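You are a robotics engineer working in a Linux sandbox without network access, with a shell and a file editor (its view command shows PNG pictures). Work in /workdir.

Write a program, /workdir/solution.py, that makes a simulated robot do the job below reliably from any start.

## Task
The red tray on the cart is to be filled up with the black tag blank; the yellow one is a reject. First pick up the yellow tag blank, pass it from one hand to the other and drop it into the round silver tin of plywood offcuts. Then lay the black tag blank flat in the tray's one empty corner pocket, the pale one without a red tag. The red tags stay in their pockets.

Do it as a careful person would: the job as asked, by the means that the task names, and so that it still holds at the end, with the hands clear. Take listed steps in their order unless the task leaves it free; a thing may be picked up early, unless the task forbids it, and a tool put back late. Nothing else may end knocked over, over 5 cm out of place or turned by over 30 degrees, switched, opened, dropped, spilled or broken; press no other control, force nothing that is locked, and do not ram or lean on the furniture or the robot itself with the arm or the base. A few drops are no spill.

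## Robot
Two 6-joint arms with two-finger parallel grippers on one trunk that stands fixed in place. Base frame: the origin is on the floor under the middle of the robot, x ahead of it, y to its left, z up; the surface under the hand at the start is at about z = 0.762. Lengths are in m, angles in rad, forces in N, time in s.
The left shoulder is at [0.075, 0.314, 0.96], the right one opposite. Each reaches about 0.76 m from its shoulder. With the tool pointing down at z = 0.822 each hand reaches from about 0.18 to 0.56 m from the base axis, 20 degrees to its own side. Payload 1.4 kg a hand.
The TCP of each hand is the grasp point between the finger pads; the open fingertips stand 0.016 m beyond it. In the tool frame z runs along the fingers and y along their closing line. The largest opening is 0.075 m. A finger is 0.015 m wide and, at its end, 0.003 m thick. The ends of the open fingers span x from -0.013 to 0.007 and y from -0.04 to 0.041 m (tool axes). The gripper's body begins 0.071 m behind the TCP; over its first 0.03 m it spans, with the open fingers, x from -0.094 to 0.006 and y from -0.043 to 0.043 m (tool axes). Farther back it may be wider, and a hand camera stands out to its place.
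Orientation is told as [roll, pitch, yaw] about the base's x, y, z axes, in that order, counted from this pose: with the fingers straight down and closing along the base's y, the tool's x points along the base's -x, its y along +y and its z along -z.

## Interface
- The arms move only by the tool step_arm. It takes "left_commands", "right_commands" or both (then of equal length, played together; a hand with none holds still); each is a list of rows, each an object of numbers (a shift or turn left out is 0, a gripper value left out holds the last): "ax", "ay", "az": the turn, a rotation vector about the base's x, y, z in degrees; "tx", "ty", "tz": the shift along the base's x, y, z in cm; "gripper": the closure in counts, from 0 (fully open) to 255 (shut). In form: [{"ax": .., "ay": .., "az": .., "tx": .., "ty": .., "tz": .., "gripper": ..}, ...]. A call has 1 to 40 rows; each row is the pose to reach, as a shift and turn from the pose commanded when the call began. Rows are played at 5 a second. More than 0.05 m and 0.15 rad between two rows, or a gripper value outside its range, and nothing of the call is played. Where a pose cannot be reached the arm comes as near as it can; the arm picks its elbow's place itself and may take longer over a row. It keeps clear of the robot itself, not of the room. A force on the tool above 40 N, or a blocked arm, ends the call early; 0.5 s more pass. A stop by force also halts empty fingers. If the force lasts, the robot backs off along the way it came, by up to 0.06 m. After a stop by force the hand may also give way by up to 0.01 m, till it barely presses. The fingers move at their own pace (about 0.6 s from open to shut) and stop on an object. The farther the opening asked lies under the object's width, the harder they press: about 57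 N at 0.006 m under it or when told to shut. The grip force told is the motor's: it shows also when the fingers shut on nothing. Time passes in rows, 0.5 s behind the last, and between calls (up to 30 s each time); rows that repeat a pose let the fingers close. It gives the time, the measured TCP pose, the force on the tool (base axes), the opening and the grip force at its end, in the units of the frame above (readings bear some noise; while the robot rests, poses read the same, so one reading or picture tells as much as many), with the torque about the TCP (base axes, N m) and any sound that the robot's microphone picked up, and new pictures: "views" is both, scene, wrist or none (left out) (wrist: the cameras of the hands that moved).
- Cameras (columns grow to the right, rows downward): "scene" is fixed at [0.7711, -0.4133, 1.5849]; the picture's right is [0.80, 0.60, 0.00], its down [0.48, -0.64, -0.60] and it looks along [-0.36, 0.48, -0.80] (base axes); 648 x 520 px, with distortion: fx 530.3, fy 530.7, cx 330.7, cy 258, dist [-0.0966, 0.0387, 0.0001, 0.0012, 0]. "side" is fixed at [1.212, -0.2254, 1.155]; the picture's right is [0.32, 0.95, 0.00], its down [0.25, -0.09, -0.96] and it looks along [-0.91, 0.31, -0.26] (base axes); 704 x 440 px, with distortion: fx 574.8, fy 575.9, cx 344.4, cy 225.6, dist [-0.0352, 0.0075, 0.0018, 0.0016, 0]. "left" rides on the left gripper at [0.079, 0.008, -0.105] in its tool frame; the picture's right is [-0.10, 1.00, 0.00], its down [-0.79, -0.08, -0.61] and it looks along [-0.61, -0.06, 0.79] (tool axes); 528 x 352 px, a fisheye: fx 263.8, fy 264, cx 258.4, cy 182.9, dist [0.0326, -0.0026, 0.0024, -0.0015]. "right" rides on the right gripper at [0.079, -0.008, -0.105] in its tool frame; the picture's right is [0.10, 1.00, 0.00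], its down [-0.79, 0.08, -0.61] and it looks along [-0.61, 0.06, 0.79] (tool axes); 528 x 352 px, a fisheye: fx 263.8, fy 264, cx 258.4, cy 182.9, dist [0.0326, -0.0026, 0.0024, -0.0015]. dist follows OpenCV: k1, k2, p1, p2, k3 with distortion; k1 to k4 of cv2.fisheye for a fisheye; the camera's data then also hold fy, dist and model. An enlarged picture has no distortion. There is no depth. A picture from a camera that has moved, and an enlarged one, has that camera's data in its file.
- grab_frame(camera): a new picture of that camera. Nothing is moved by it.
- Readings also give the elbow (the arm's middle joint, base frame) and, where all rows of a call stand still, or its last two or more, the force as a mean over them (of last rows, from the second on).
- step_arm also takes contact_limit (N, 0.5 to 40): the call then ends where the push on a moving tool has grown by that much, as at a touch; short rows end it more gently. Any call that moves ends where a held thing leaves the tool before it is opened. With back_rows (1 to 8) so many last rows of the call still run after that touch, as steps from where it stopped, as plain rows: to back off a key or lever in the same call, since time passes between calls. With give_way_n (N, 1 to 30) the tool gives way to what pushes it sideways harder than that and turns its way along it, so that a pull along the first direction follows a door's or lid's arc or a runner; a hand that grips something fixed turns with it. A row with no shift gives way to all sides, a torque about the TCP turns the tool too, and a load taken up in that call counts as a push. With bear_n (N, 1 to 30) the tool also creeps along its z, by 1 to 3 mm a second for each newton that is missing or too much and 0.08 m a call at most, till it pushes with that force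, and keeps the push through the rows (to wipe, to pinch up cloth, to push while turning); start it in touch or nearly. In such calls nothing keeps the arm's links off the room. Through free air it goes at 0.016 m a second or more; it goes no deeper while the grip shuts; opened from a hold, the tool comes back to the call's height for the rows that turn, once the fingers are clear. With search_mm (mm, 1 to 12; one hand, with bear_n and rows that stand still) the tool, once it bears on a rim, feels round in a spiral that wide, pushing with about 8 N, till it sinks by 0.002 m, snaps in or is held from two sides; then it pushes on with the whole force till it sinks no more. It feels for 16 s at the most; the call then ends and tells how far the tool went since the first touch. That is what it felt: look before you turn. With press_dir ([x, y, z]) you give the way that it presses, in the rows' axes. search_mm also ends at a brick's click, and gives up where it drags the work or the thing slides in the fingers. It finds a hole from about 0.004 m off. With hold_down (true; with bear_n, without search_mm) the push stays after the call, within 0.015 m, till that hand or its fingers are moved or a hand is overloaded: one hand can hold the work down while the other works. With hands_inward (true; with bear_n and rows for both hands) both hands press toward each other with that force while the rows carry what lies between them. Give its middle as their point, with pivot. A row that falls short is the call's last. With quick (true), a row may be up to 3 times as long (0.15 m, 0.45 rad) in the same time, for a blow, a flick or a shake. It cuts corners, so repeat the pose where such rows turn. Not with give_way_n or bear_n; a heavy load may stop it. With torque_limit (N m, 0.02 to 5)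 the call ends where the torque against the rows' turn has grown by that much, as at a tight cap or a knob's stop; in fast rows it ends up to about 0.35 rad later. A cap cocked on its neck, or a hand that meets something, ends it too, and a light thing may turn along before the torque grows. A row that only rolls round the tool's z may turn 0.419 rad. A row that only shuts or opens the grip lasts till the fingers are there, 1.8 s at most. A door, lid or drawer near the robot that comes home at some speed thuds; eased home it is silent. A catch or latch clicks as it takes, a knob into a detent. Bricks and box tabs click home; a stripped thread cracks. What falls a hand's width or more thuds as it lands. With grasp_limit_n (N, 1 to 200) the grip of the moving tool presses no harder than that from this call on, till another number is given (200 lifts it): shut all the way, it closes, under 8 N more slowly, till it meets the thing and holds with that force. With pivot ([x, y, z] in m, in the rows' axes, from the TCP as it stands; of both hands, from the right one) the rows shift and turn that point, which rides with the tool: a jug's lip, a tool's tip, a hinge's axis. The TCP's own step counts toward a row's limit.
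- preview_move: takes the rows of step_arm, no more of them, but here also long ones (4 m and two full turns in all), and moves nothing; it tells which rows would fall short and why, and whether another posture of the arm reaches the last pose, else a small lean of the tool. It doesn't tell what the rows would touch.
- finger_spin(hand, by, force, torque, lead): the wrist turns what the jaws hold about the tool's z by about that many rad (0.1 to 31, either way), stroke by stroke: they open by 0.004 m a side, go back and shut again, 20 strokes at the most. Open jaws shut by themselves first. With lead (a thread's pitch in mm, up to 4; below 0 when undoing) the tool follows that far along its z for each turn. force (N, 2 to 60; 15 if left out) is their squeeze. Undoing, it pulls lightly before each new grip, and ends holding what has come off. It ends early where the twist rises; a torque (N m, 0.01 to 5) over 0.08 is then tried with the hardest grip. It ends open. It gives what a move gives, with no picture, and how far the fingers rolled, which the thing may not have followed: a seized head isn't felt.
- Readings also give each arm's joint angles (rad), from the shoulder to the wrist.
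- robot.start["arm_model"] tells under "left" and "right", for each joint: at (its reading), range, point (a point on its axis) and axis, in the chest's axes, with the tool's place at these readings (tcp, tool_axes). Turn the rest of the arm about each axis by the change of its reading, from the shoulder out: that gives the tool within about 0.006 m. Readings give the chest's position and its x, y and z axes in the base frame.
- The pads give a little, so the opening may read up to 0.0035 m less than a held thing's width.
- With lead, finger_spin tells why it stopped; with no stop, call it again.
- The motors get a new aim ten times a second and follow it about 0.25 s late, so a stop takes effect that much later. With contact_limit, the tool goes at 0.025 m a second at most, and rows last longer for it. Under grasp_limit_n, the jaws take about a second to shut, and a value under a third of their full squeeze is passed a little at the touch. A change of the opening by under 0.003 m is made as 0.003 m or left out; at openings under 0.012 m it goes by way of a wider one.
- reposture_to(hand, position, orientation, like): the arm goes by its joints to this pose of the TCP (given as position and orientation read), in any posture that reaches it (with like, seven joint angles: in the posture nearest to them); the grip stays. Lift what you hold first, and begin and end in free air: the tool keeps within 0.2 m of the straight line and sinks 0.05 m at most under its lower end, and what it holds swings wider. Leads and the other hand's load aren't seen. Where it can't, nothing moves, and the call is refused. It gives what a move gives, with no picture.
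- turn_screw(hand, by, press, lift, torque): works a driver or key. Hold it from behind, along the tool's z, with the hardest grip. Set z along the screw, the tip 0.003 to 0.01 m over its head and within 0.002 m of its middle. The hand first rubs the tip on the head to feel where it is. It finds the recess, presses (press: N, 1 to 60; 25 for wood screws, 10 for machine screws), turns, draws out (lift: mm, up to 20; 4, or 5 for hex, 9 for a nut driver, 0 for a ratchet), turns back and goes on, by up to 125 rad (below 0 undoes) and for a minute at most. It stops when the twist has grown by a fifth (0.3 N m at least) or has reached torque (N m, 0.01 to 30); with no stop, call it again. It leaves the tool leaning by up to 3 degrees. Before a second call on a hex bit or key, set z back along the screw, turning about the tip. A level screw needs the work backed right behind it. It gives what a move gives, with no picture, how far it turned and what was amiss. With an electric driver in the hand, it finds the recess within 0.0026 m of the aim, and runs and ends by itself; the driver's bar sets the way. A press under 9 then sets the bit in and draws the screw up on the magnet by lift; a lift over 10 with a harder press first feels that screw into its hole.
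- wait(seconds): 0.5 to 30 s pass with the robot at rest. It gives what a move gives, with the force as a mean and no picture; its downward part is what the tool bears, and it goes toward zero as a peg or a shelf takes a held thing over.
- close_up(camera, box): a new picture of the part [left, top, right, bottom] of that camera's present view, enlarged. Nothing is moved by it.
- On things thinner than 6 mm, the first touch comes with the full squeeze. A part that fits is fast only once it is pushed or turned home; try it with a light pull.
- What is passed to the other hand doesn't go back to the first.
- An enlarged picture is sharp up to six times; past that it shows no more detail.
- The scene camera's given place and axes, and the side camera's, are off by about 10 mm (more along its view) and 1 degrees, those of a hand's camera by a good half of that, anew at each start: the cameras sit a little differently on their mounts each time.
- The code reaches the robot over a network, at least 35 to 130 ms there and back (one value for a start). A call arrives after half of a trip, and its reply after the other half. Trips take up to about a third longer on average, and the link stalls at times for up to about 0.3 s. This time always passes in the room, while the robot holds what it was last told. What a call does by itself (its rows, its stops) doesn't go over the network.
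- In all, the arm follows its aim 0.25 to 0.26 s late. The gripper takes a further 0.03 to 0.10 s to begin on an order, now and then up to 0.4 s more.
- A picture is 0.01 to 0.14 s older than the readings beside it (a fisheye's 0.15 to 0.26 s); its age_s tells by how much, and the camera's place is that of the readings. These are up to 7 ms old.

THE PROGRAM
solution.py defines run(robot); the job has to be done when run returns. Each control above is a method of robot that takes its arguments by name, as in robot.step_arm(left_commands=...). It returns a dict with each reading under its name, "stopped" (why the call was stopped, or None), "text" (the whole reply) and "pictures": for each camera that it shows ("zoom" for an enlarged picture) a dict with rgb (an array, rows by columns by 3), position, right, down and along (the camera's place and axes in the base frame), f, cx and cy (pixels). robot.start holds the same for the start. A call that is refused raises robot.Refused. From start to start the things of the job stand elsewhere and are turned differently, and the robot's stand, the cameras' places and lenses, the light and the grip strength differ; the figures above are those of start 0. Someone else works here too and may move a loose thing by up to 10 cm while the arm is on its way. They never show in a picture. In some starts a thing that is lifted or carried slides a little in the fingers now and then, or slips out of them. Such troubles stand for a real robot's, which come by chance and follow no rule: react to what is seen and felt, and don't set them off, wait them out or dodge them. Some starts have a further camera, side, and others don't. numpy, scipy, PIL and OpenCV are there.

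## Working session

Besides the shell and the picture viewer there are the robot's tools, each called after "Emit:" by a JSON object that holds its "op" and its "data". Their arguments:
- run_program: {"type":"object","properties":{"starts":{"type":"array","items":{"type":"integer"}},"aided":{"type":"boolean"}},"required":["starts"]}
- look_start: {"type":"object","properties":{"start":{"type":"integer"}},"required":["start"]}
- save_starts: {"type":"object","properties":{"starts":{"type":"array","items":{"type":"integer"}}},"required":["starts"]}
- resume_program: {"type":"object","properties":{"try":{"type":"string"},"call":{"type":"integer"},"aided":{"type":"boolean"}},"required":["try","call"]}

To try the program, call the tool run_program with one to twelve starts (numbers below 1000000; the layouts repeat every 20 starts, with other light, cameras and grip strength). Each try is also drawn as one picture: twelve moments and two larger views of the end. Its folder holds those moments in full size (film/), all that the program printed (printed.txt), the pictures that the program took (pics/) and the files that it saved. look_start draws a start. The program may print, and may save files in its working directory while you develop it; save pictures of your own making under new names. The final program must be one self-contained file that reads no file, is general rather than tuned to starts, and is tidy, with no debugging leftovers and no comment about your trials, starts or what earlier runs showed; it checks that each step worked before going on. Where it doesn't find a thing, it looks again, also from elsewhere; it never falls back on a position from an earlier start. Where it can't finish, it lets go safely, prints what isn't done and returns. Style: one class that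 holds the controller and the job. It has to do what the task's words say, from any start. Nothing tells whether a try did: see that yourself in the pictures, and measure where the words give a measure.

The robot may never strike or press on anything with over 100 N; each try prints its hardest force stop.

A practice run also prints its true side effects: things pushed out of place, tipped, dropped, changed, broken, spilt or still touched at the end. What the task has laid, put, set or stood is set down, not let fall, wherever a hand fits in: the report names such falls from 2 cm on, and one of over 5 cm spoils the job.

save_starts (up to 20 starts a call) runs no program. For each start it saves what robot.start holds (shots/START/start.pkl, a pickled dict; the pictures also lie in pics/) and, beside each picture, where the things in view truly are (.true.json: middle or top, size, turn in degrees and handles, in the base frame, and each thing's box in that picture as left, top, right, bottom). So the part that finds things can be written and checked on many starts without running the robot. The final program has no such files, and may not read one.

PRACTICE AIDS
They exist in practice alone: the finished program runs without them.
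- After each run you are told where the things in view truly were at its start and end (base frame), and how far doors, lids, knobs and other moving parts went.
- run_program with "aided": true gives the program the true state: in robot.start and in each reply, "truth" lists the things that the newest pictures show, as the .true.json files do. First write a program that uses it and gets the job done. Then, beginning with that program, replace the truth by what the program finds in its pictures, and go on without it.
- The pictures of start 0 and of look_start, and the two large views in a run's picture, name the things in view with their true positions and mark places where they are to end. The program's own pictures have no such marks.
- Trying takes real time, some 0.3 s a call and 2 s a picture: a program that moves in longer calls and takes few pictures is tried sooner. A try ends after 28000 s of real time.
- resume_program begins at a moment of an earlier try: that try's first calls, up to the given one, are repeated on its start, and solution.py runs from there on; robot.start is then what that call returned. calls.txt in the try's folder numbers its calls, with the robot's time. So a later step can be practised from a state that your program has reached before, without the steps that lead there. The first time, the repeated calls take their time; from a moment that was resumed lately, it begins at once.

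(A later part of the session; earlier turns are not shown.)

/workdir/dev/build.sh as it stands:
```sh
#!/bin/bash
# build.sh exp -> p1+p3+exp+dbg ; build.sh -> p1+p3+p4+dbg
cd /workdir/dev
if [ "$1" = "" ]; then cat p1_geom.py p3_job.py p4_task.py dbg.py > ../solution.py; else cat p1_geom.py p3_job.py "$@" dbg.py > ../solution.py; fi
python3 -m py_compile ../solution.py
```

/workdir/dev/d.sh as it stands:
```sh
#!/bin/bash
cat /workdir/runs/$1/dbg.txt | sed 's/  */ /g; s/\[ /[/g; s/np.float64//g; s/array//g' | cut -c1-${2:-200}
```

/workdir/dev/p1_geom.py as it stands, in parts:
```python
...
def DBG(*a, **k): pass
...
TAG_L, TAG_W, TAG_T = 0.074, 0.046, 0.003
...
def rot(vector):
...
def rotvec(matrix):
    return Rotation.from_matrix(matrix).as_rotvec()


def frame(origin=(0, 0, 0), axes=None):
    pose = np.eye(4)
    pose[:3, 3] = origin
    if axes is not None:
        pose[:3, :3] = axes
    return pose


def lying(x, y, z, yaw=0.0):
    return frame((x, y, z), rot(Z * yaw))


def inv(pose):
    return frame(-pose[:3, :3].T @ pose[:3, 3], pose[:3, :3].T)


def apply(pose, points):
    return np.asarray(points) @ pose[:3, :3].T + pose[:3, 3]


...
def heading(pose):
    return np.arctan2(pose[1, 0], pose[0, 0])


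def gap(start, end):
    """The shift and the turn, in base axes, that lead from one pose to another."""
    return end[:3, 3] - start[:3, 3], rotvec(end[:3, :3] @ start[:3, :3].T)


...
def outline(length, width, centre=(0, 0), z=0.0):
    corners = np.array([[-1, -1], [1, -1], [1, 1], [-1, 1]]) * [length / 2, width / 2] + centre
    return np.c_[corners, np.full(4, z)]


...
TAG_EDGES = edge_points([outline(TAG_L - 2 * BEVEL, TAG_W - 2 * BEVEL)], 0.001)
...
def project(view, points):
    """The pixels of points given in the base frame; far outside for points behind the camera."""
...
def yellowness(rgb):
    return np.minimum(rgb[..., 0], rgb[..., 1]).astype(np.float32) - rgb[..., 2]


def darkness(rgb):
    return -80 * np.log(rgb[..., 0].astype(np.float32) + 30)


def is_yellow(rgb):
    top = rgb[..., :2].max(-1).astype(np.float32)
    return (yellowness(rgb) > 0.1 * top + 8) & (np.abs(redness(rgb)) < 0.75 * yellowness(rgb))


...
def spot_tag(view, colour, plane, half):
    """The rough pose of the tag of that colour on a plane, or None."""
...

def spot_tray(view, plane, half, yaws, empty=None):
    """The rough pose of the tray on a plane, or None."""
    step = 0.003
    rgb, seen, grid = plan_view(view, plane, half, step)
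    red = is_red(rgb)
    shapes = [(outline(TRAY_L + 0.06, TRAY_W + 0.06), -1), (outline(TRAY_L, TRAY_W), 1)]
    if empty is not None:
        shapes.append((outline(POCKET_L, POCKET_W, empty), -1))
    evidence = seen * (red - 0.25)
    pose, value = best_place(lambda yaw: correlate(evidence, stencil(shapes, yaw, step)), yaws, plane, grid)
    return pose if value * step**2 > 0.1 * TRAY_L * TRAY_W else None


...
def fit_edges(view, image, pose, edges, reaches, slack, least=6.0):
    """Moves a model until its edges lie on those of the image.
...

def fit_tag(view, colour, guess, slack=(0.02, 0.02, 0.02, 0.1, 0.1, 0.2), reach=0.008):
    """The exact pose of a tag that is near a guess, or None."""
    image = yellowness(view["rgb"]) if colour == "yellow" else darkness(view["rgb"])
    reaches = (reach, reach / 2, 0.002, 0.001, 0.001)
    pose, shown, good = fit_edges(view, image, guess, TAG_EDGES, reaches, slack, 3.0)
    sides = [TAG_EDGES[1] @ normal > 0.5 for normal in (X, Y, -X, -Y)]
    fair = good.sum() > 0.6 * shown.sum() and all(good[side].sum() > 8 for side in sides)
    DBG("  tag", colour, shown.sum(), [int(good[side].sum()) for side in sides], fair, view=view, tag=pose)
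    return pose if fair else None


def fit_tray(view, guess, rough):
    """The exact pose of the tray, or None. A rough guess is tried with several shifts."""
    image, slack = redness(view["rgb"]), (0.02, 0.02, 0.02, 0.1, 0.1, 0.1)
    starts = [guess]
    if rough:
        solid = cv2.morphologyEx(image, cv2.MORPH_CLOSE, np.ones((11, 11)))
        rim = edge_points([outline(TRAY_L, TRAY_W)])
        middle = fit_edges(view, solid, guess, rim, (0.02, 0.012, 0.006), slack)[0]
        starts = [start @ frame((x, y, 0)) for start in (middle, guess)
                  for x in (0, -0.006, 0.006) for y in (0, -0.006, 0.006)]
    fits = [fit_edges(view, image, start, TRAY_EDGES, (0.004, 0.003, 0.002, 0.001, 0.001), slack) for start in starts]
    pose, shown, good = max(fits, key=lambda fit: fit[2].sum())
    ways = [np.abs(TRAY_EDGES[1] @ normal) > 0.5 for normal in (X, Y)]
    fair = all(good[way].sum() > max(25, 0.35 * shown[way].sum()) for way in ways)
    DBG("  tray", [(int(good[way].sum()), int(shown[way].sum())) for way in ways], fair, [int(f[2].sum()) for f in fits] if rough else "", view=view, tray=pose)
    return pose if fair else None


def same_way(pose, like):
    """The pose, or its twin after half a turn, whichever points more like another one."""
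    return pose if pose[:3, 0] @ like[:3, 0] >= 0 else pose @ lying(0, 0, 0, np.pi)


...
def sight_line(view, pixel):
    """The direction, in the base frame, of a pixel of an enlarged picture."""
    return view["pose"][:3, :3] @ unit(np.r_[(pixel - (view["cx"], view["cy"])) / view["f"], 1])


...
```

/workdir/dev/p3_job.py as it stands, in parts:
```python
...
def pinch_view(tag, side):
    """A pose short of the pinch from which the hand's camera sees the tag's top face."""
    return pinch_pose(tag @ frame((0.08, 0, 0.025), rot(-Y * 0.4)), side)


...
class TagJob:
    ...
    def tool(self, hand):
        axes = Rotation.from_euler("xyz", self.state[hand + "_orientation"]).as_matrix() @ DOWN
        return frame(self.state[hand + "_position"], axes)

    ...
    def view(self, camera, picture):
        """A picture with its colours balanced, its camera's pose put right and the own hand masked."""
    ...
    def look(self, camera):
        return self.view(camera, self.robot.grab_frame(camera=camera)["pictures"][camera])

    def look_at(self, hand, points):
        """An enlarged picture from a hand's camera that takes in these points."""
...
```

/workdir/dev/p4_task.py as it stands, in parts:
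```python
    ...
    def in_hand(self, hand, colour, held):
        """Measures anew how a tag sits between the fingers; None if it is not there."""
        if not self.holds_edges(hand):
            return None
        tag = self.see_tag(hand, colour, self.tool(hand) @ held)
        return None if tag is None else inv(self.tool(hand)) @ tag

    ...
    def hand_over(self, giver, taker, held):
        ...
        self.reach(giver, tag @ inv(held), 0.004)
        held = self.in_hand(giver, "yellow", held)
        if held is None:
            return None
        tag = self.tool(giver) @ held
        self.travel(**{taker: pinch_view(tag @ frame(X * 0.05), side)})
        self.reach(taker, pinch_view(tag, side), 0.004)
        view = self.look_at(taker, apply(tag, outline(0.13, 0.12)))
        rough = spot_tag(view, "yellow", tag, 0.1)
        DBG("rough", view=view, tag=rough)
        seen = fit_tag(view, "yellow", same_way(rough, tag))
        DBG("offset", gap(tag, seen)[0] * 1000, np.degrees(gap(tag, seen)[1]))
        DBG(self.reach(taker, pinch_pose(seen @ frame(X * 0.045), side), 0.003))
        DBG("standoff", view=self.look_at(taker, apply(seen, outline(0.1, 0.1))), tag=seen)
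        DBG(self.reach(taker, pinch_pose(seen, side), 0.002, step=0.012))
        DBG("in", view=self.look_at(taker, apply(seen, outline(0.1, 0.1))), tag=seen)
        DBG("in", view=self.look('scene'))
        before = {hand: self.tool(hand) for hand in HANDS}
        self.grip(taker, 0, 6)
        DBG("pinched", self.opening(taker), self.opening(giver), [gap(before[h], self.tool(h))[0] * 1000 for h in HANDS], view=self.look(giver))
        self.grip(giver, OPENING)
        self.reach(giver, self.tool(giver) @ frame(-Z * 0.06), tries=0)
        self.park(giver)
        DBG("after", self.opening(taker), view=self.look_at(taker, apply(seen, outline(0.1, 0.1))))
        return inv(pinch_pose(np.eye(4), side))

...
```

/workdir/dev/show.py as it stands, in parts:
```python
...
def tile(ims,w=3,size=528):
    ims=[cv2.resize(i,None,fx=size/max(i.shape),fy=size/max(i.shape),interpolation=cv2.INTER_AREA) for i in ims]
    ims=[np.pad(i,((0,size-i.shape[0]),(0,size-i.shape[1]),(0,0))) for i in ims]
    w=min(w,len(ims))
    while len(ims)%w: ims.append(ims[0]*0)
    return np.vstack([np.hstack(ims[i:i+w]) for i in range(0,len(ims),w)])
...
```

```bash
cd /workdir/dev; ./d.sh 009_start1; python3 show.py 009_start1:19,20,21
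```

```text
[0|0] tin [0.4 -0.26 0.83] 0.658
[10|1] calib left [3.39 -2.34 -2.2 ] -0.029 0.131
[18|2] calib right [0.56 7.09 1.78] -0.227 0.074
[20|3] sighting yellow [0.38 0.49 0.77]
[26|4] tag yellow 236 [45, 73, 45, 73] True
[26|5] choice ('left', -1, (0.0))
[28|6] tag yellow 236 [45, 73, 45, 73] True
[30|7] tag yellow 236 [45, 73, 45, 73] True
[33|8] tag yellow 236 [45, 73, 45, 73] True
[33|9] down [-0.87 -0.2 -5.38] [-0.1 0.25 0.14] [5.46 5.21 5.43 5.18] [-0.5, 1.6, 0.9]
[34|10] tag yellow 236 [45, 73, 45, 73] True
[34|11] down [-0.88 -0.24 -1.84] [-0.1 0.26 0.15] [1.93 1.67 1.9 1.65] [1.0, 1.0, 3.2]
[35|12] tag yellow 236 [45, 73, 45, 73] True
[35|13] down [-0.8 -0.31 -1.79] [-0.11 0.24 0.14] [1.86 1.63 1.84 1.61] [3.1, 2.2, 5.1]
[36|14] tag yellow 236 [45, 73, 45, 73] True
[36|15] down [-0.73 -0.22 -1.77] [-0.2 0.34 0.18] [1.9 1.58 1.86 1.53] [3.0, 2.7, 6.5]
[39|16] tag yellow 183 [45, 41, 45, 52] True
[39|17] gripped 0.045 [1.48 1.43 1.44 1.39] [-0.6, 0.3, 6.8]
[41|18] tag yellow 183 [45, 42, 45, 51] True
[41|19] meeting [0.4 0. 0.88] -121.4 -1
[49|20] tag yellow 182 [45, 51, 45, 41] True
[54|21] rough
Traceback (most recent call last):
 File "solution.py", line 984, in run
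 try: _run(robot)
 ~~~~^^^^^^^
 File "solution.py", line 958, in run
 TagJob(robot).run()
 ~~~~~~~~~~~~~~~~~^^
 File "solution.py", line 951, in run
 held = self.hand_over(giver, taker, held)
 File "solution.py", line 859, in hand_over
 seen = fit_tag(view, "yellow", same_way(rough, tag))
 ~~~~~~~~^^^^^^^^^^^^
 File "solution.py", line 370, in same_way
 return pose if pose[:3, 0] @ like[:3, 0] >= 0 else pose @ lying(0, 0, 0, np.pi)
 ~~~~^^^^^^^
TypeError: 'NoneType' object is not subscriptableTraceback (most recent call last):
  File "/workdir/dev/show.py", line 29, in <module>
    for v in ([k['view']] if 'view' in k else k['views']):
                                              ~^^^^^^^^^
KeyError: 'views'
```

View /workdir/dev/v.png

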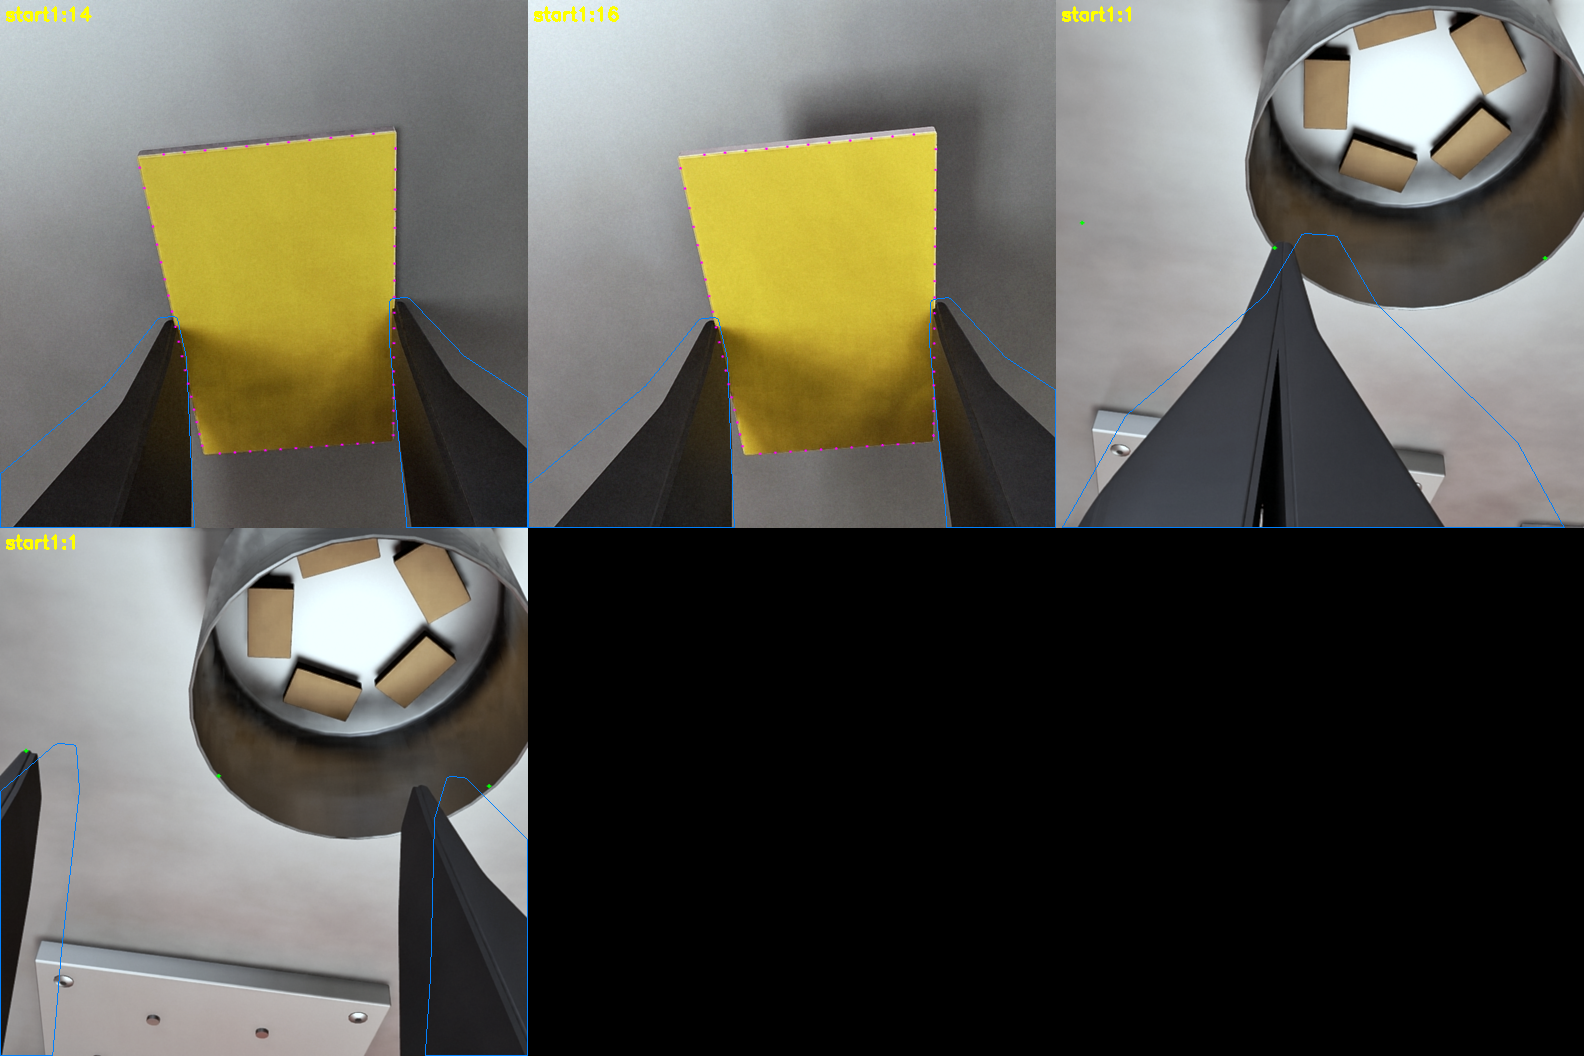

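```bash
cd /workdir/dev; rm v.png; python3 show.py 009_start1:18,20,21; ls ../runs/009_start1 ../runs/009_start1/film; cat ../runs/009_start1/calls.txt | tail -8 | cut -c1-200
```

```text
../runs/009_start1:
calls.txt
dbg.txt
film
film.png
log.pkl
pics
printed.txt
solution.py

../runs/009_start1/film:
00_0s.png
01_0s.png
02_1s.png
03_14s.png
04_20s.png
05_20s.png
06_25s.png
07_31s.png
08_36s.png
09_49s.png
10_54s.png
11_54s.png
42 43.0 s step_arm
43 44.0 s step_arm
44 48.6 s step_arm
45 49.4 s step_arm
46 49.4 s close_up
47 52.6 s step_arm
48 53.8 s step_arm
49 53.9 s close_up
```

View /workdir/dev/v.png

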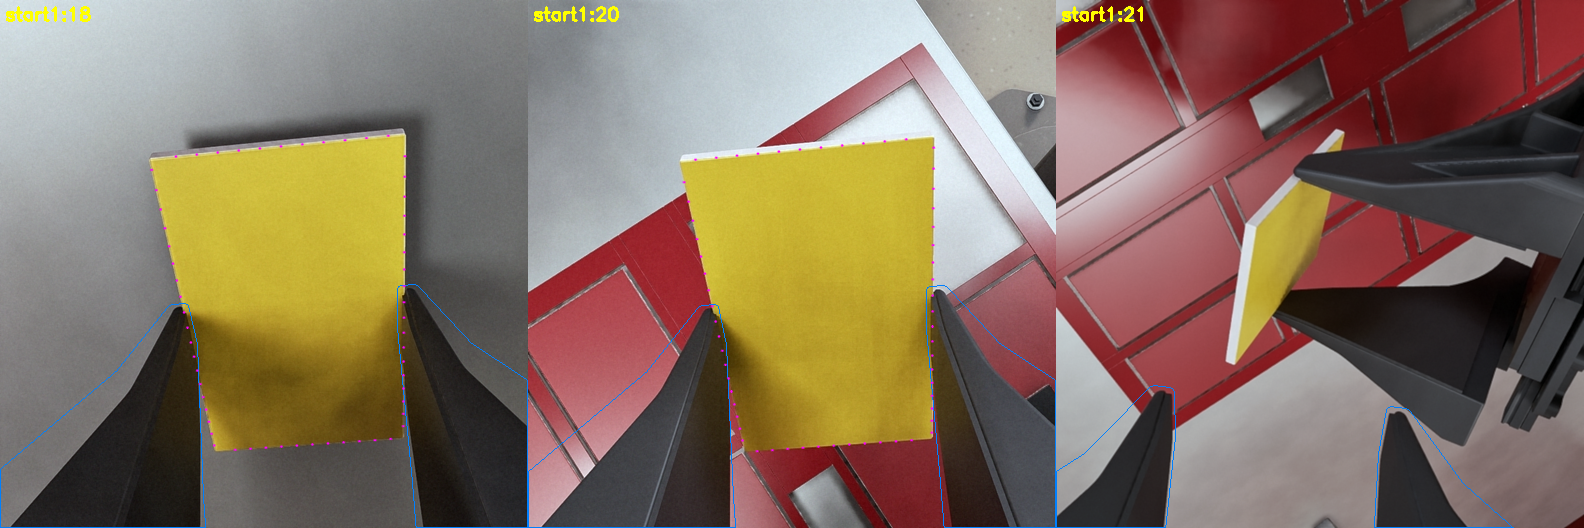

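View /workdir/runs/009_start1/film/11_54s.png

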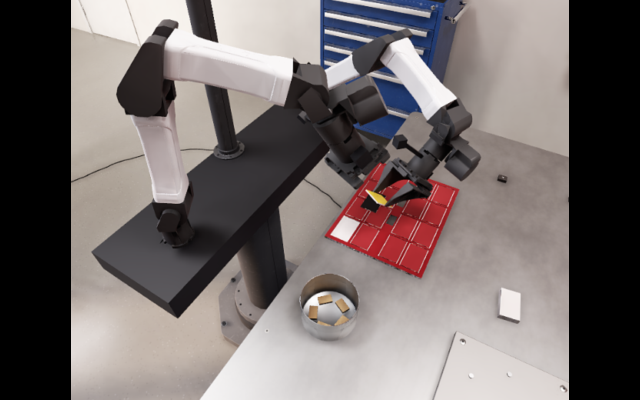

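```bash
cd /workdir/dev; python3 - <<'E'
s=open('p1_geom.py').read()
s=s.replace('''def spot_tray(view''','''def spot_held(view, guess):
    """The rough pose of the yellow tag in the air, where only its attitude is known well; or None."""
    def middle_and_length(mask):
        pixels = np.argwhere(mask)[:, ::-1]
        return pixels.mean(0), np.sqrt(np.linalg.eigvalsh(np.cov(pixels.T))[1])

    mask = cv2.morphologyEx((is_yellow(view["rgb"]) * view["free"]).astype(np.uint8), cv2.MORPH_OPEN, np.ones((5, 5)))
    count, labels, stats, _ = cv2.connectedComponentsWithStats(mask)
    if count < 2:
        return None
    middle, length = middle_and_length(labels == 1 + stats[1:, cv2.CC_STAT_AREA].argmax())
    pose, eye = guess, view["pose"][:3, 3]
    for _ in range(3):
        corners = project(view, apply(pose, outline(TAG_L, TAG_W))).round().astype(np.int32)
        drawn = cv2.fillConvexPoly(np.zeros_like(mask), corners, 1)
        if drawn.sum() < 50:
            return None
        now, span = middle_and_length(drawn)
        swing = np.cross(sight_line(view, now), sight_line(view, middle))
        pose = frame(eye + rot(swing) @ (pose[:3, 3] - eye) * np.clip(span / length, 0.9, 1.1), pose[:3, :3])
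    return pose if np.linalg.norm(gap(guess, pose)[0]) < 0.05 else None


def spot_tray(view''',1)
open('p1_geom.py','w').write(s)
E
cat > t2.py <<'E'
from p1_geom import *
import pickle,show,p1_geom
np.set_printoptions(precision=2,suppress=True)
p1_geom.DBG=lambda *a,**k:print(*a)
L=pickle.load(open('/workdir/runs/009_start1/log.pkl','rb'))[0]
v=L[21][1]['view'];v['rgb']=v['rgb'].astype(np.float32);v['free']=v['free'].astype(np.float32)
tag=L[20][1]['tag']
r=spot_held(v,tag);print(np.multiply(gap(tag,r),[[1000],[57.3]]))
f=fit_tag(v,'yellow',r);print(np.multiply(gap(tag,f),[[1000],[57.3]]))
u=L[21][1]['view'];u=dict(u,rgb=u['rgb'].astype(np.uint8))
cv2.imwrite('v.png',show.tile([show.img(u,{'tag':t}) for t in (tag,r,f)]))
E
python3 t2.py
```

```text
[[ 18.49  -5.58 -41.16]
 [  0.     0.     0.  ]]
  tag yellow 236 [45, 68, 30, 51] True
[[  0.75  -6.97 -15.87]
 [  2.05  12.35  -0.32]]
```

View /workdir/dev/v.png

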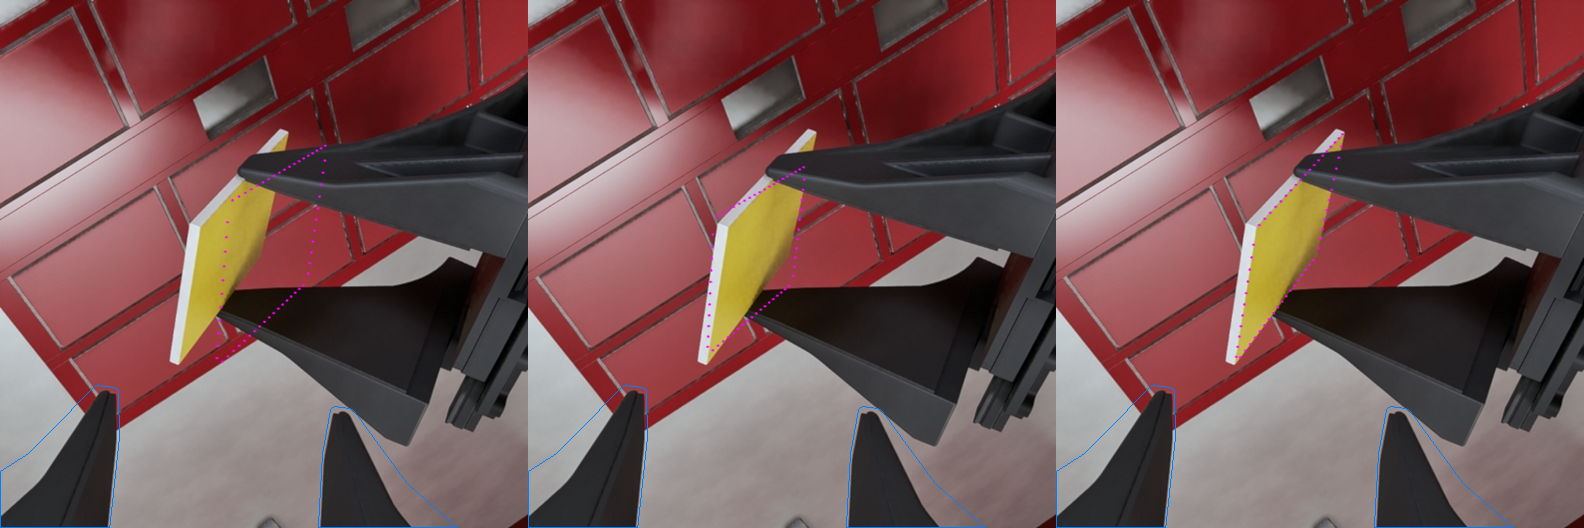

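```bash
cd /workdir/dev; python3 - <<'E'
s=open('p1_geom.py').read()
a=s.index('def spot_held'); b=s.index('def spot_tray(view')
s=s[:a]+'''def spot_held(view, guess):
    """Rough poses of the yellow tag in the air: the guess, tilted in several ways, laid over the yellow patch."""
    def middle_and_length(mask):
        pixels = np.argwhere(mask)[:, ::-1]
        return pixels.mean(0), np.sqrt(np.linalg.eigvalsh(np.cov(pixels.T))[1])

    mask = cv2.morphologyEx((is_yellow(view["rgb"]) * view["free"]).astype(np.uint8), cv2.MORPH_OPEN, np.ones((5, 5)))
    count, labels, stats, _ = cv2.connectedComponentsWithStats(mask)
    if count < 2:
        return []
    middle, length = middle_and_length(labels == 1 + stats[1:, cv2.CC_STAT_AREA].argmax())
    poses, eye = [], view["pose"][:3, 3]
    for tilt in [(0, 0, 0), *(0.14 * np.eye(3)), *(-0.14 * np.eye(3))]:
        pose = guess @ frame(axes=rot(tilt))
        corners = project(view, apply(pose, outline(TAG_L, TAG_W))).round().astype(np.int32)
        drawn = cv2.fillConvexPoly(np.zeros_like(mask), corners, 1)
        if drawn.sum() > 50:
            now, span = middle_and_length(drawn)
            swing = rot(np.cross(sight_line(view, now), sight_line(view, middle)))
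            poses += [frame(eye + swing @ (pose[:3, 3] - eye) * scale, pose[:3, :3])
                      for scale in (1, np.clip(span / length, 0.88, 1.12))]
    return poses


'''+s[b:]
a=s.index('def fit_tag'); b=s.index('def fit_tray')
s=s[:a]+'''def fit_tag(view, colour, *guesses, slack=(0.02, 0.02, 0.02, 0.1, 0.1, 0.2), reach=0.008):
    """The exact pose of a tag that is near one of the guesses, or None."""
    image = yellowness(view["rgb"]) if colour == "yellow" else darkness(view["rgb"])
    reaches = (reach, reach / 2, 0.002, 0.001, 0.001)
    fits = [fit_edges(view, image, guess, TAG_EDGES, reaches, slack, 3.0) for guess in guesses]
    if not fits:
        return None
    pose, shown, good = max(fits, key=lambda fit: fit[2].sum())
    sides = [TAG_EDGES[1] @ normal > 0.5 for normal in (X, Y, -X, -Y)]
    fair = good.sum() > 0.6 * shown.sum() and all(good[side].sum() > 8 for side in sides)
    DBG("  tag", colour, shown.sum(), [int(good[side].sum()) for side in sides], fair, [int(f[2].sum()) for f in fits] if len(fits) > 1 else "", view=view, tag=pose)
    return pose if fair else None


'''+s[b:]
open('p1_geom.py','w').write(s)
s=open('p3_job.py').read()
s=s.replace("rot(-Y * 0.4)), side)","rot(-Y * 0.6)), side)")
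open('p3_job.py','w').write(s)
s=open('p4_task.py').read()
s=s.replace('''        rough = spot_tag(view, "yellow", tag, 0.1)
        DBG("rough", view=view, tag=rough)
        seen = fit_tag(view, "yellow", same_way(rough, tag))
''','''        seen = fit_tag(view, "yellow", *spot_held(view, tag))
''')
s=s.replace('''        DBG("in", view=self.look('scene'))
''','''        DBG("in", view=self.look('scene'))
        DBG("held", gap(held, self.in_hand(giver, "yellow", held) if False else held))
        DBG("in", view=self.look_at(giver, apply(tag, outline(0.1, 0.1))), tag=self.tool(giver) @ held)
''')
s=s.replace('''view=self.look(giver))''','''view=self.look_at(giver, apply(tag, outline(0.1, 0.1))), tag=self.tool(giver) @ held)''')
open('p4_task.py','w').write(s)
E
cat > t2.py <<'E'
from p1_geom import *
import pickle,show,p1_geom
np.set_printoptions(precision=2,suppress=True)
p1_geom.DBG=lambda *a,**k:print(*a)
L=pickle.load(open('/workdir/runs/009_start1/log.pkl','rb'))[0]
v=L[21][1]['view'];v['rgb']=v['rgb'].astype(np.float32);v['free']=v['free'].astype(np.float32)
tag=L[20][1]['tag']
f=fit_tag(v,'yellow',*spot_held(v,tag));print(np.multiply(gap(tag,f),[[1000],[57.3]]))
E
python3 t2.py; ./build.sh
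```

```text
  tag yellow 236 [45, 68, 30, 53] True [194, 195, 194, 195, 59, 8, 194, 196, 108, 195, 163, 163, 171, 90]
[[  0.33  -7.09 -15.16]
 [  2.04  12.41  -0.38]]
```

Emit:
{"op": "run_program", "data": {"starts": [1]}}

```text
start 1: the program ran to its end; ended at 112 s after 110 calls; force stops 0; side effects: black blank is still touched; picture: runs/010_start1/film.png
truly, at the start (base frame, m): yellow tag blank middle [0.404, 0.485, 0.764], turned -100.0 degrees; offcut tin middle [0.42, -0.254, 0.797], turned -10.0 degrees; black tag blank middle [0.365, 0.1, 0.771], turned -90.0 degrees; red tray corner pocket top [0.341, -0.024, 0.766], turned -90.0 degrees; red tag blank middle [0.342, 0.224, 0.768], turned -90.0 degrees; red tag blank middle [0.342, 0.141, 0.768], turned -90.0 degrees; red tag blank middle [0.397, 0.224, 0.768], turned -90.0 degrees; red tag blank middle [0.397, 0.141, 0.768], turned -90.0 degrees; red tag blank middle [0.342, 0.059, 0.768], turned -90.0 degrees; red tag blank middle [0.396, -0.024, 0.768], turned -90.0 degrees; red tag blank middle [0.397, 0.059, 0.768], turned -90.0 degrees; red tray middle [0.435, 0.1, 0.765], turned -90.0 degrees; red tag blank middle [0.474, 0.224, 0.768], turned -90.0 degrees; red tag blank middle [0.474, 0.141, 0.768], turned -90.0 degrees; red tag blank middle [0.473, -0.024, 0.768], turned -90.0 degrees; plywood offcut middle [0.396, -0.23, 0.769], turned -136.0 degrees
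truly, at the end (base frame, m): yellow tag blank middle [0.406, -0.259, 0.774], turned -172.0 degrees; offcut tin middle [0.404, -0.258, 0.797], turned -11.0 degrees; black tag blank middle [0.364, 0.1, 0.781], turned -90.0 degrees; red tray corner pocket top [0.342, -0.024, 0.766], turned -90.0 degrees; red tag blank middle [0.343, 0.059, 0.768], turned -90.0 degrees; red tag blank middle [0.343, 0.141, 0.768], turned -90.0 degrees; red tag blank middle [0.395, 0.059, 0.768], turned -90.0 degrees; red tag blank middle [0.396, 0.141, 0.768], turned -90.0 degrees; red tray middle [0.435, 0.1, 0.765], turned -90.0 degrees; red tag blank middle [0.474, 0.059, 0.768], turned -90.0 degrees; red tag blank middle [0.474, 0.141, 0.768], turned -90.0 degrees; red tag blank middle [0.342, 0.224, 0.768], turned -90.0 degrees; red tag blank middle [0.397, -0.024, 0.768], turned -90.0 degrees; red tag blank middle [0.397, 0.224, 0.768], turned -90.0 degrees; red tag blank middle [0.474, -0.024, 0.768], turned -90.0 degrees; red tag blank middle [0.474, 0.224, 0.768], turned -90.0 degrees
           ~~~^^^^^^^
TypeError: 'NoneType' object is not subscriptable
```

```bash
cd /workdir/dev; ./d.sh 010_start1 | tail -n +20; cat ../runs/010_start1/calls.txt | tail -62 | tr '\n' ';'
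```

```text
[41|19] meeting [0.4 0. 0.88] -121.4 -1
[49|20] tag yellow 181 [45, 49, 45, 42] True 
[54|21] tag yellow 236 [45, 68, 28, 50] True [191, 191, 191, 101, 71, 0, 191, 191, 191, 191, 191, 159, 35, 83]
[54|22] offset [-0.05 -10.66 -12.36] [1.4 12.15 -1.11]
[56|23] None
[56|24] standoff
[59|25] None
[59|26] in
[59|27] in
[59|28] held (([0., 0., 0.]), ([0., 0., 0.]))
[59|29] in
[61|30] pinched 0.002 0.045 [([-0.4, -1.1, -1.1]), ([4.6, 4.4, 3.6])]
[69|31] after 0.002
[73|32] tin [0.4 -0.24 0.81] 0.674
[74|33] tin [0.42 -0.25 0.8 ] 0.65
[80|34] None
[80|35] low 0.002
[84|36] dropped
[90|37] sighting black [0.34 0.1 0.77]
[94|38] tag black 236 [35, 73, 45, 73] True 
[94|39] choice ('left', 1, (0.0))
[98|40] tag black 236 [45, 73, 44, 73] True 
[99|41] tag black 236 [45, 73, 44, 73] True 
[102|42] tag black 236 [45, 73, 45, 73] True 
[102|43] down [-0.5 -0.74 -3.49] [0.05 -0.08 -0.06] [3.54 3.46 3.53 3.45] [-0.7, 2.0, 1.0]
[103|44] tag black 236 [45, 73, 45, 73] True 
[103|45] down [-0.39 -0.71 -2.65] [-0.07 -0.07 -0.1 ] [2.7 2.62 2.71 2.63] [-2.1, 2.4, 3.4]
[104|46] tag black 236 [45, 73, 45, 73] True 
[104|47] down [-0.46 -0.8 -2.54] [-0.11 -0.08 -0.1 ] [2.58 2.5 2.6 2.52] [-0.9, 1.5, 5.7]
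[105|48] tag black 236 [45, 73, 45, 73] True 
[105|49] down [-0.26 -0.79 -2.21] [-0.43 0.25 -0.17] [2.08 2.33 2.16 2.41] [-2.7, 1.4, 5.4]
[106|50] tag black 236 [45, 73, 45, 73] True 
[106|51] down [-0.35 -0.82 -2.2 ] [-0.56 0.41 -0.18] [1.96 2.39 2.07 2.49] [-2.4, 1.7, 7.8]
[107|52] tag black 236 [45, 73, 45, 73] True 
[107|53] down [-0.45 -0.54 -2.03] [-0.67 0.5 -0.13] [1.73 2.24 1.85 2.36] [-2.2, 2.2, 9.3]
[110|54] tag black 187 [45, 51, 45, 45] True 
[110|55] gripped 0.045 [1.99 2.23 2.12 2.36] [0.5, 0.7, 11.0]
[112|56] tag black 187 [45, 51, 45, 45] True 
[112|57] tag black 177 [45, 48, 45, 39] True 
[112|58] tray [(2, 143), (197, 249)] False [168, 87, 115, 199, 90, 116, 171, 93, 144, 130, 67, 110, 127, 66, 117, 139, 77, 108]
Traceback (most recent call last):
 File "solution.py", line 1011, in run
 try: _run(robot)
 ~~~~^^^^^^^
 File "solution.py", line 985, in run
 TagJob(robot).run()
 ~~~~~~~~~~~~~~~~~^^
 File "solution.py", line 981, in run
 self.lay_in_pocket(hand, held)
 ~~~~~~~~~~~~~~~~~~^^^^^^^^^^^^
 File "solution.py", line 950, in lay_in_pocket
 DBG("tray err", gap(self.tray, tray)[0] * 1000, np.degrees(gap(self.tray, tray)[1]))
 ~~~^^^^^^^^^^^^^^^^^
 File "solution.py", line 79, in gap
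 return end[:3, 3] - start[:3, 3], rotvec(end[:3, :3] @ start[:3, :3].T)
 ~~~^^^^^^^
TypeError: 'NoneType' object is not subscriptable
49 54.1 s close_up;50 56.0 s step_arm;51 56.0 s close_up;52 57.4 s step_arm;53 58.2 s step_arm;54 59.0 s step_arm;55 59.1 s close_up;56 59.2 s grab_frame;57 59.2 s close_up;58 61.4 s step_arm;59 61.5 s close_up;60 63.3 s step_arm;61 64.7 s step_arm;62 68.7 s step_arm;63 68.8 s close_up;64 69.8 s step_arm;65 72.9 s step_arm;66 72.9 s close_up;67 74.5 s step_arm;68 74.6 s close_up;69 76.8 s step_arm;70 77.6 s step_arm;71 78.4 s step_arm;72 79.2 s step_arm;73 80.0 s step_arm;74 80.0 s grab_frame;75 81.8 s step_arm;76 83.8 s step_arm;77 83.9 s close_up;78 85.1 s step_arm;79 89.5 s step_arm;80 89.5 s grab_frame;81 94.5 s step_arm;82 94.6 s close_up;83 96.0 s step_arm;84 96.8 s step_arm;85 97.6 s step_arm;86 97.7 s close_up;87 98.5 s step_arm;88 99.3 s step_arm;89 99.3 s close_up;90 100.6 s step_arm;91 101.3 s step_arm;92 102.1 s step_arm;93 102.2 s close_up;94 103.2 s step_arm;95 103.3 s close_up;96 104.1 s step_arm;97 104.2 s close_up;98 105.0 s step_arm;99 105.0 s close_up;100 105.8 s step_arm;101 105.9 s close_up;102 106.7 s step_arm;103 106.8 s close_up;104 107.6 s step_arm;105 109.6 s step_arm;106 109.7 s close_up;107 111.2 s step_arm;108 111.9 s step_arm;109 112.0 s close_up;110 112.1 s close_up;
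```

```bash
cd /workdir/dev; python3 show.py s=400 010_start1:21,24,26,27,29,30,31,32,33,35,36,58
```

```text
(no output)
```

View /workdir/dev/v.png

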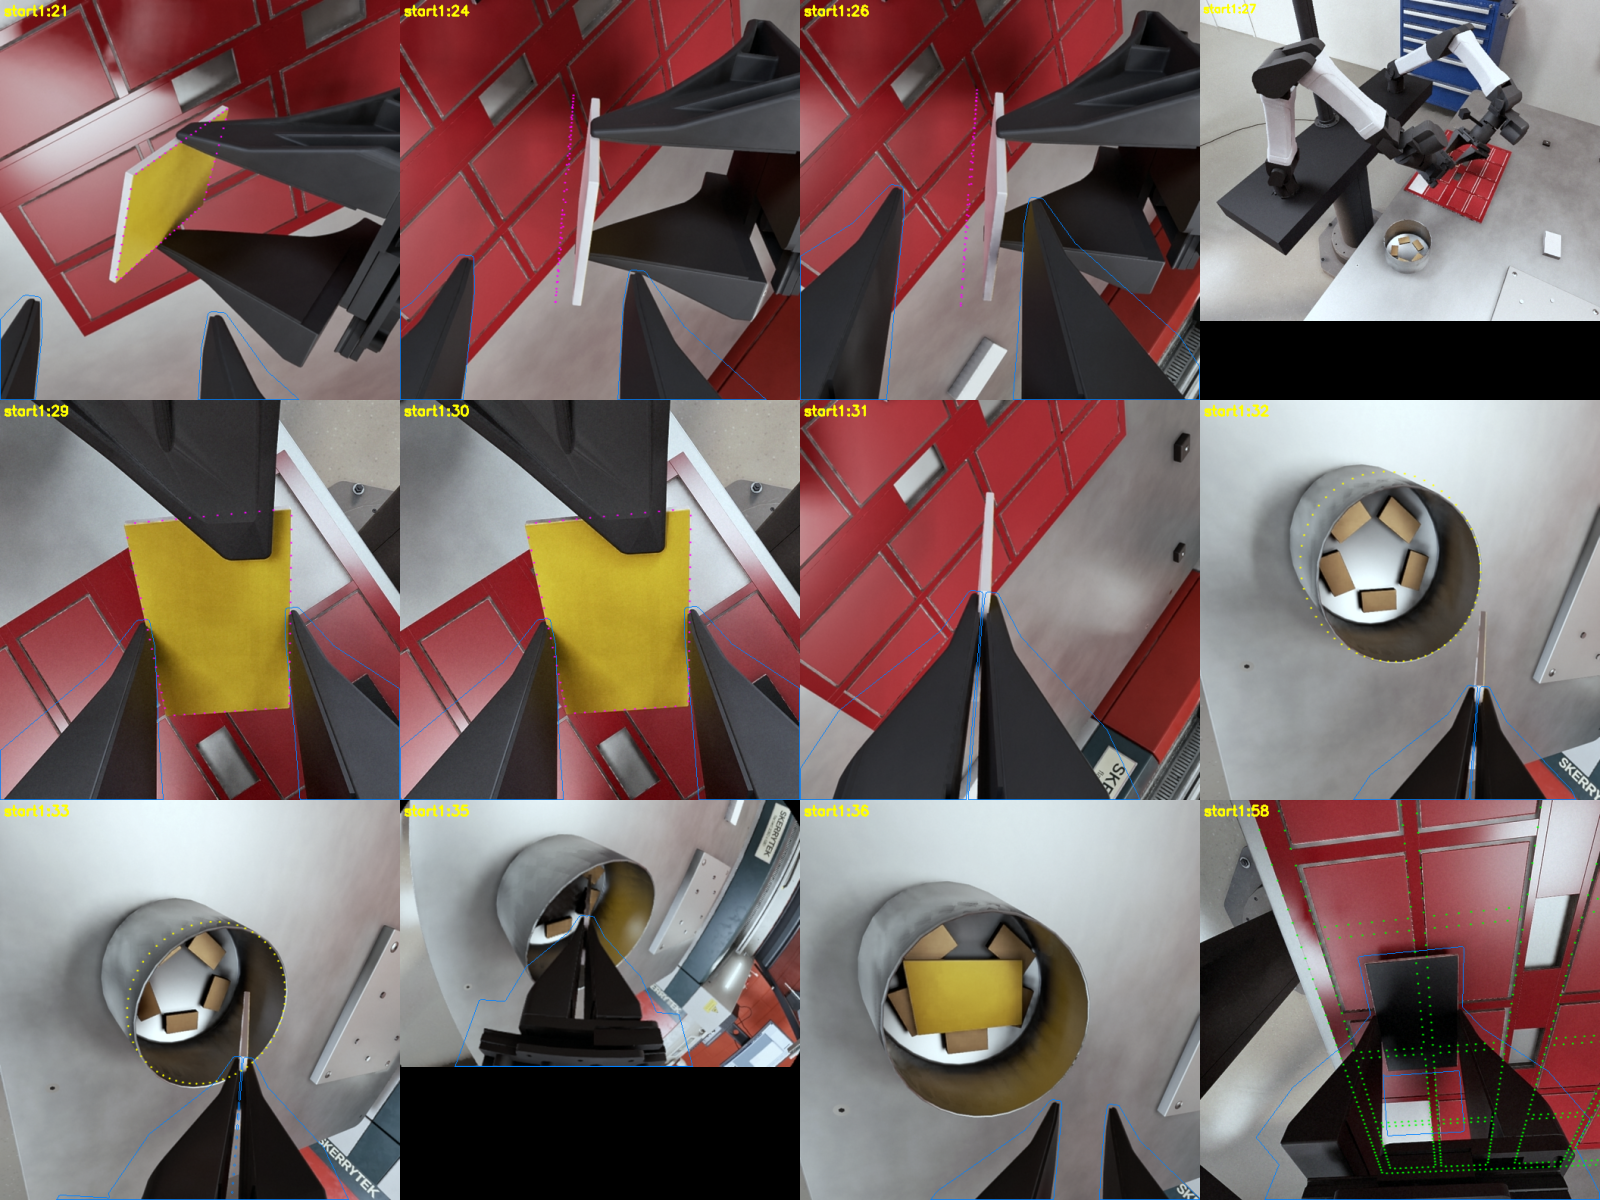

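```bash
cd /workdir/dev
cat > lg.py <<'E'
from p1_geom import *
import pickle,show,p1_geom
np.set_printoptions(precision=2,suppress=True,linewidth=200)
p1_geom.DBG=lambda *a,**k:print(*a)
def load(run): return pickle.load(open(f'/workdir/runs/{run}/log.pkl','rb'))[0]
def V(e):
    v=dict(e[1]['view']);v['rgb']=v['rgb'].astype(np.float32);v['free']=v['free'].astype(np.float32);return v
def im(v,**k): return show.img(dict(v,rgb=v['rgb'].clip(0,255).astype(np.uint8)),k)
def out(ims,size=528): cv2.imwrite('/workdir/dev/v.png',show.tile(ims,1600//size,size))
def hide(view, points):
    pixels = project(view, points)
    hull = cv2.convexHull(pixels[pixels[:, 0] > -1e4].clip(-5000, 5000).astype(np.int32))
    cv2.fillConvexPoly(view["free"], hull, 0); cv2.polylines(view["free"], [hull], True, 0, 2 + int(view["f"] / 150))
def G(a,b): return np.r_[gap(a,b)[0]*1000,np.degrees(gap(a,b)[1])]
E
cat > t2.py <<'E'
from lg import *
L=load('010_start1');ims=[]
for i in (38,40,41,42,54,57):
    v=V(L[i]);tag=L[i][1]['tag']
    if i<57:
        t=same_way(tag,lying(0,0,0,np.pi/2)); tray=t@frame((0,-.07,-.003))
    hide(v,apply(tag,outline(.08,.05)))
    f=fit_tray(v,tray,False)
    if f is not None: print(i,(inv(f)@tag)[:3,3]*1000,np.degrees(rotvec((inv(f)@same_way(tag,f))[:3,:3])),np.degrees(f[:3,2]),np.degrees(heading(f)),f[:3,3]);tray=f
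    ims.append(im(v,tray=tray))
out(ims)
E
python3 t2.py
```

```text
  tray [(242, 294), (459, 505)] True 
38 [-0.36 69.72  1.77] [ 1.38  0.9  -0.12] [-2.97  2.41 57.17] 87.38267296751009 [0.44 0.08 0.77]
  tray [(30, 30), (52, 52)] True 
40 [ 0.28 69.94  3.88] [ 0.26 -0.28 -0.03] [-3.04  3.07 57.13] 87.62622345225012 [0.43 0.08 0.77]
  tray [(29, 29), (46, 50)] True 
41 [ 0.28 69.97  3.79] [ 0.48 -0.13 -0.11] [-2.87  2.62 57.16] 87.610458081146 [0.43 0.08 0.77]
  tray [(18, 18), (52, 52)] False 
  tray [(22, 22), (54, 62)] False 
  tray [(158, 173), (203, 253)] True 
57 [ 0.36 70.95 13.16] [ 0.59  0.32 -0.31] [-3.15  2.49 57.15] 87.6165463453881 [0.43 0.08 0.77]
```

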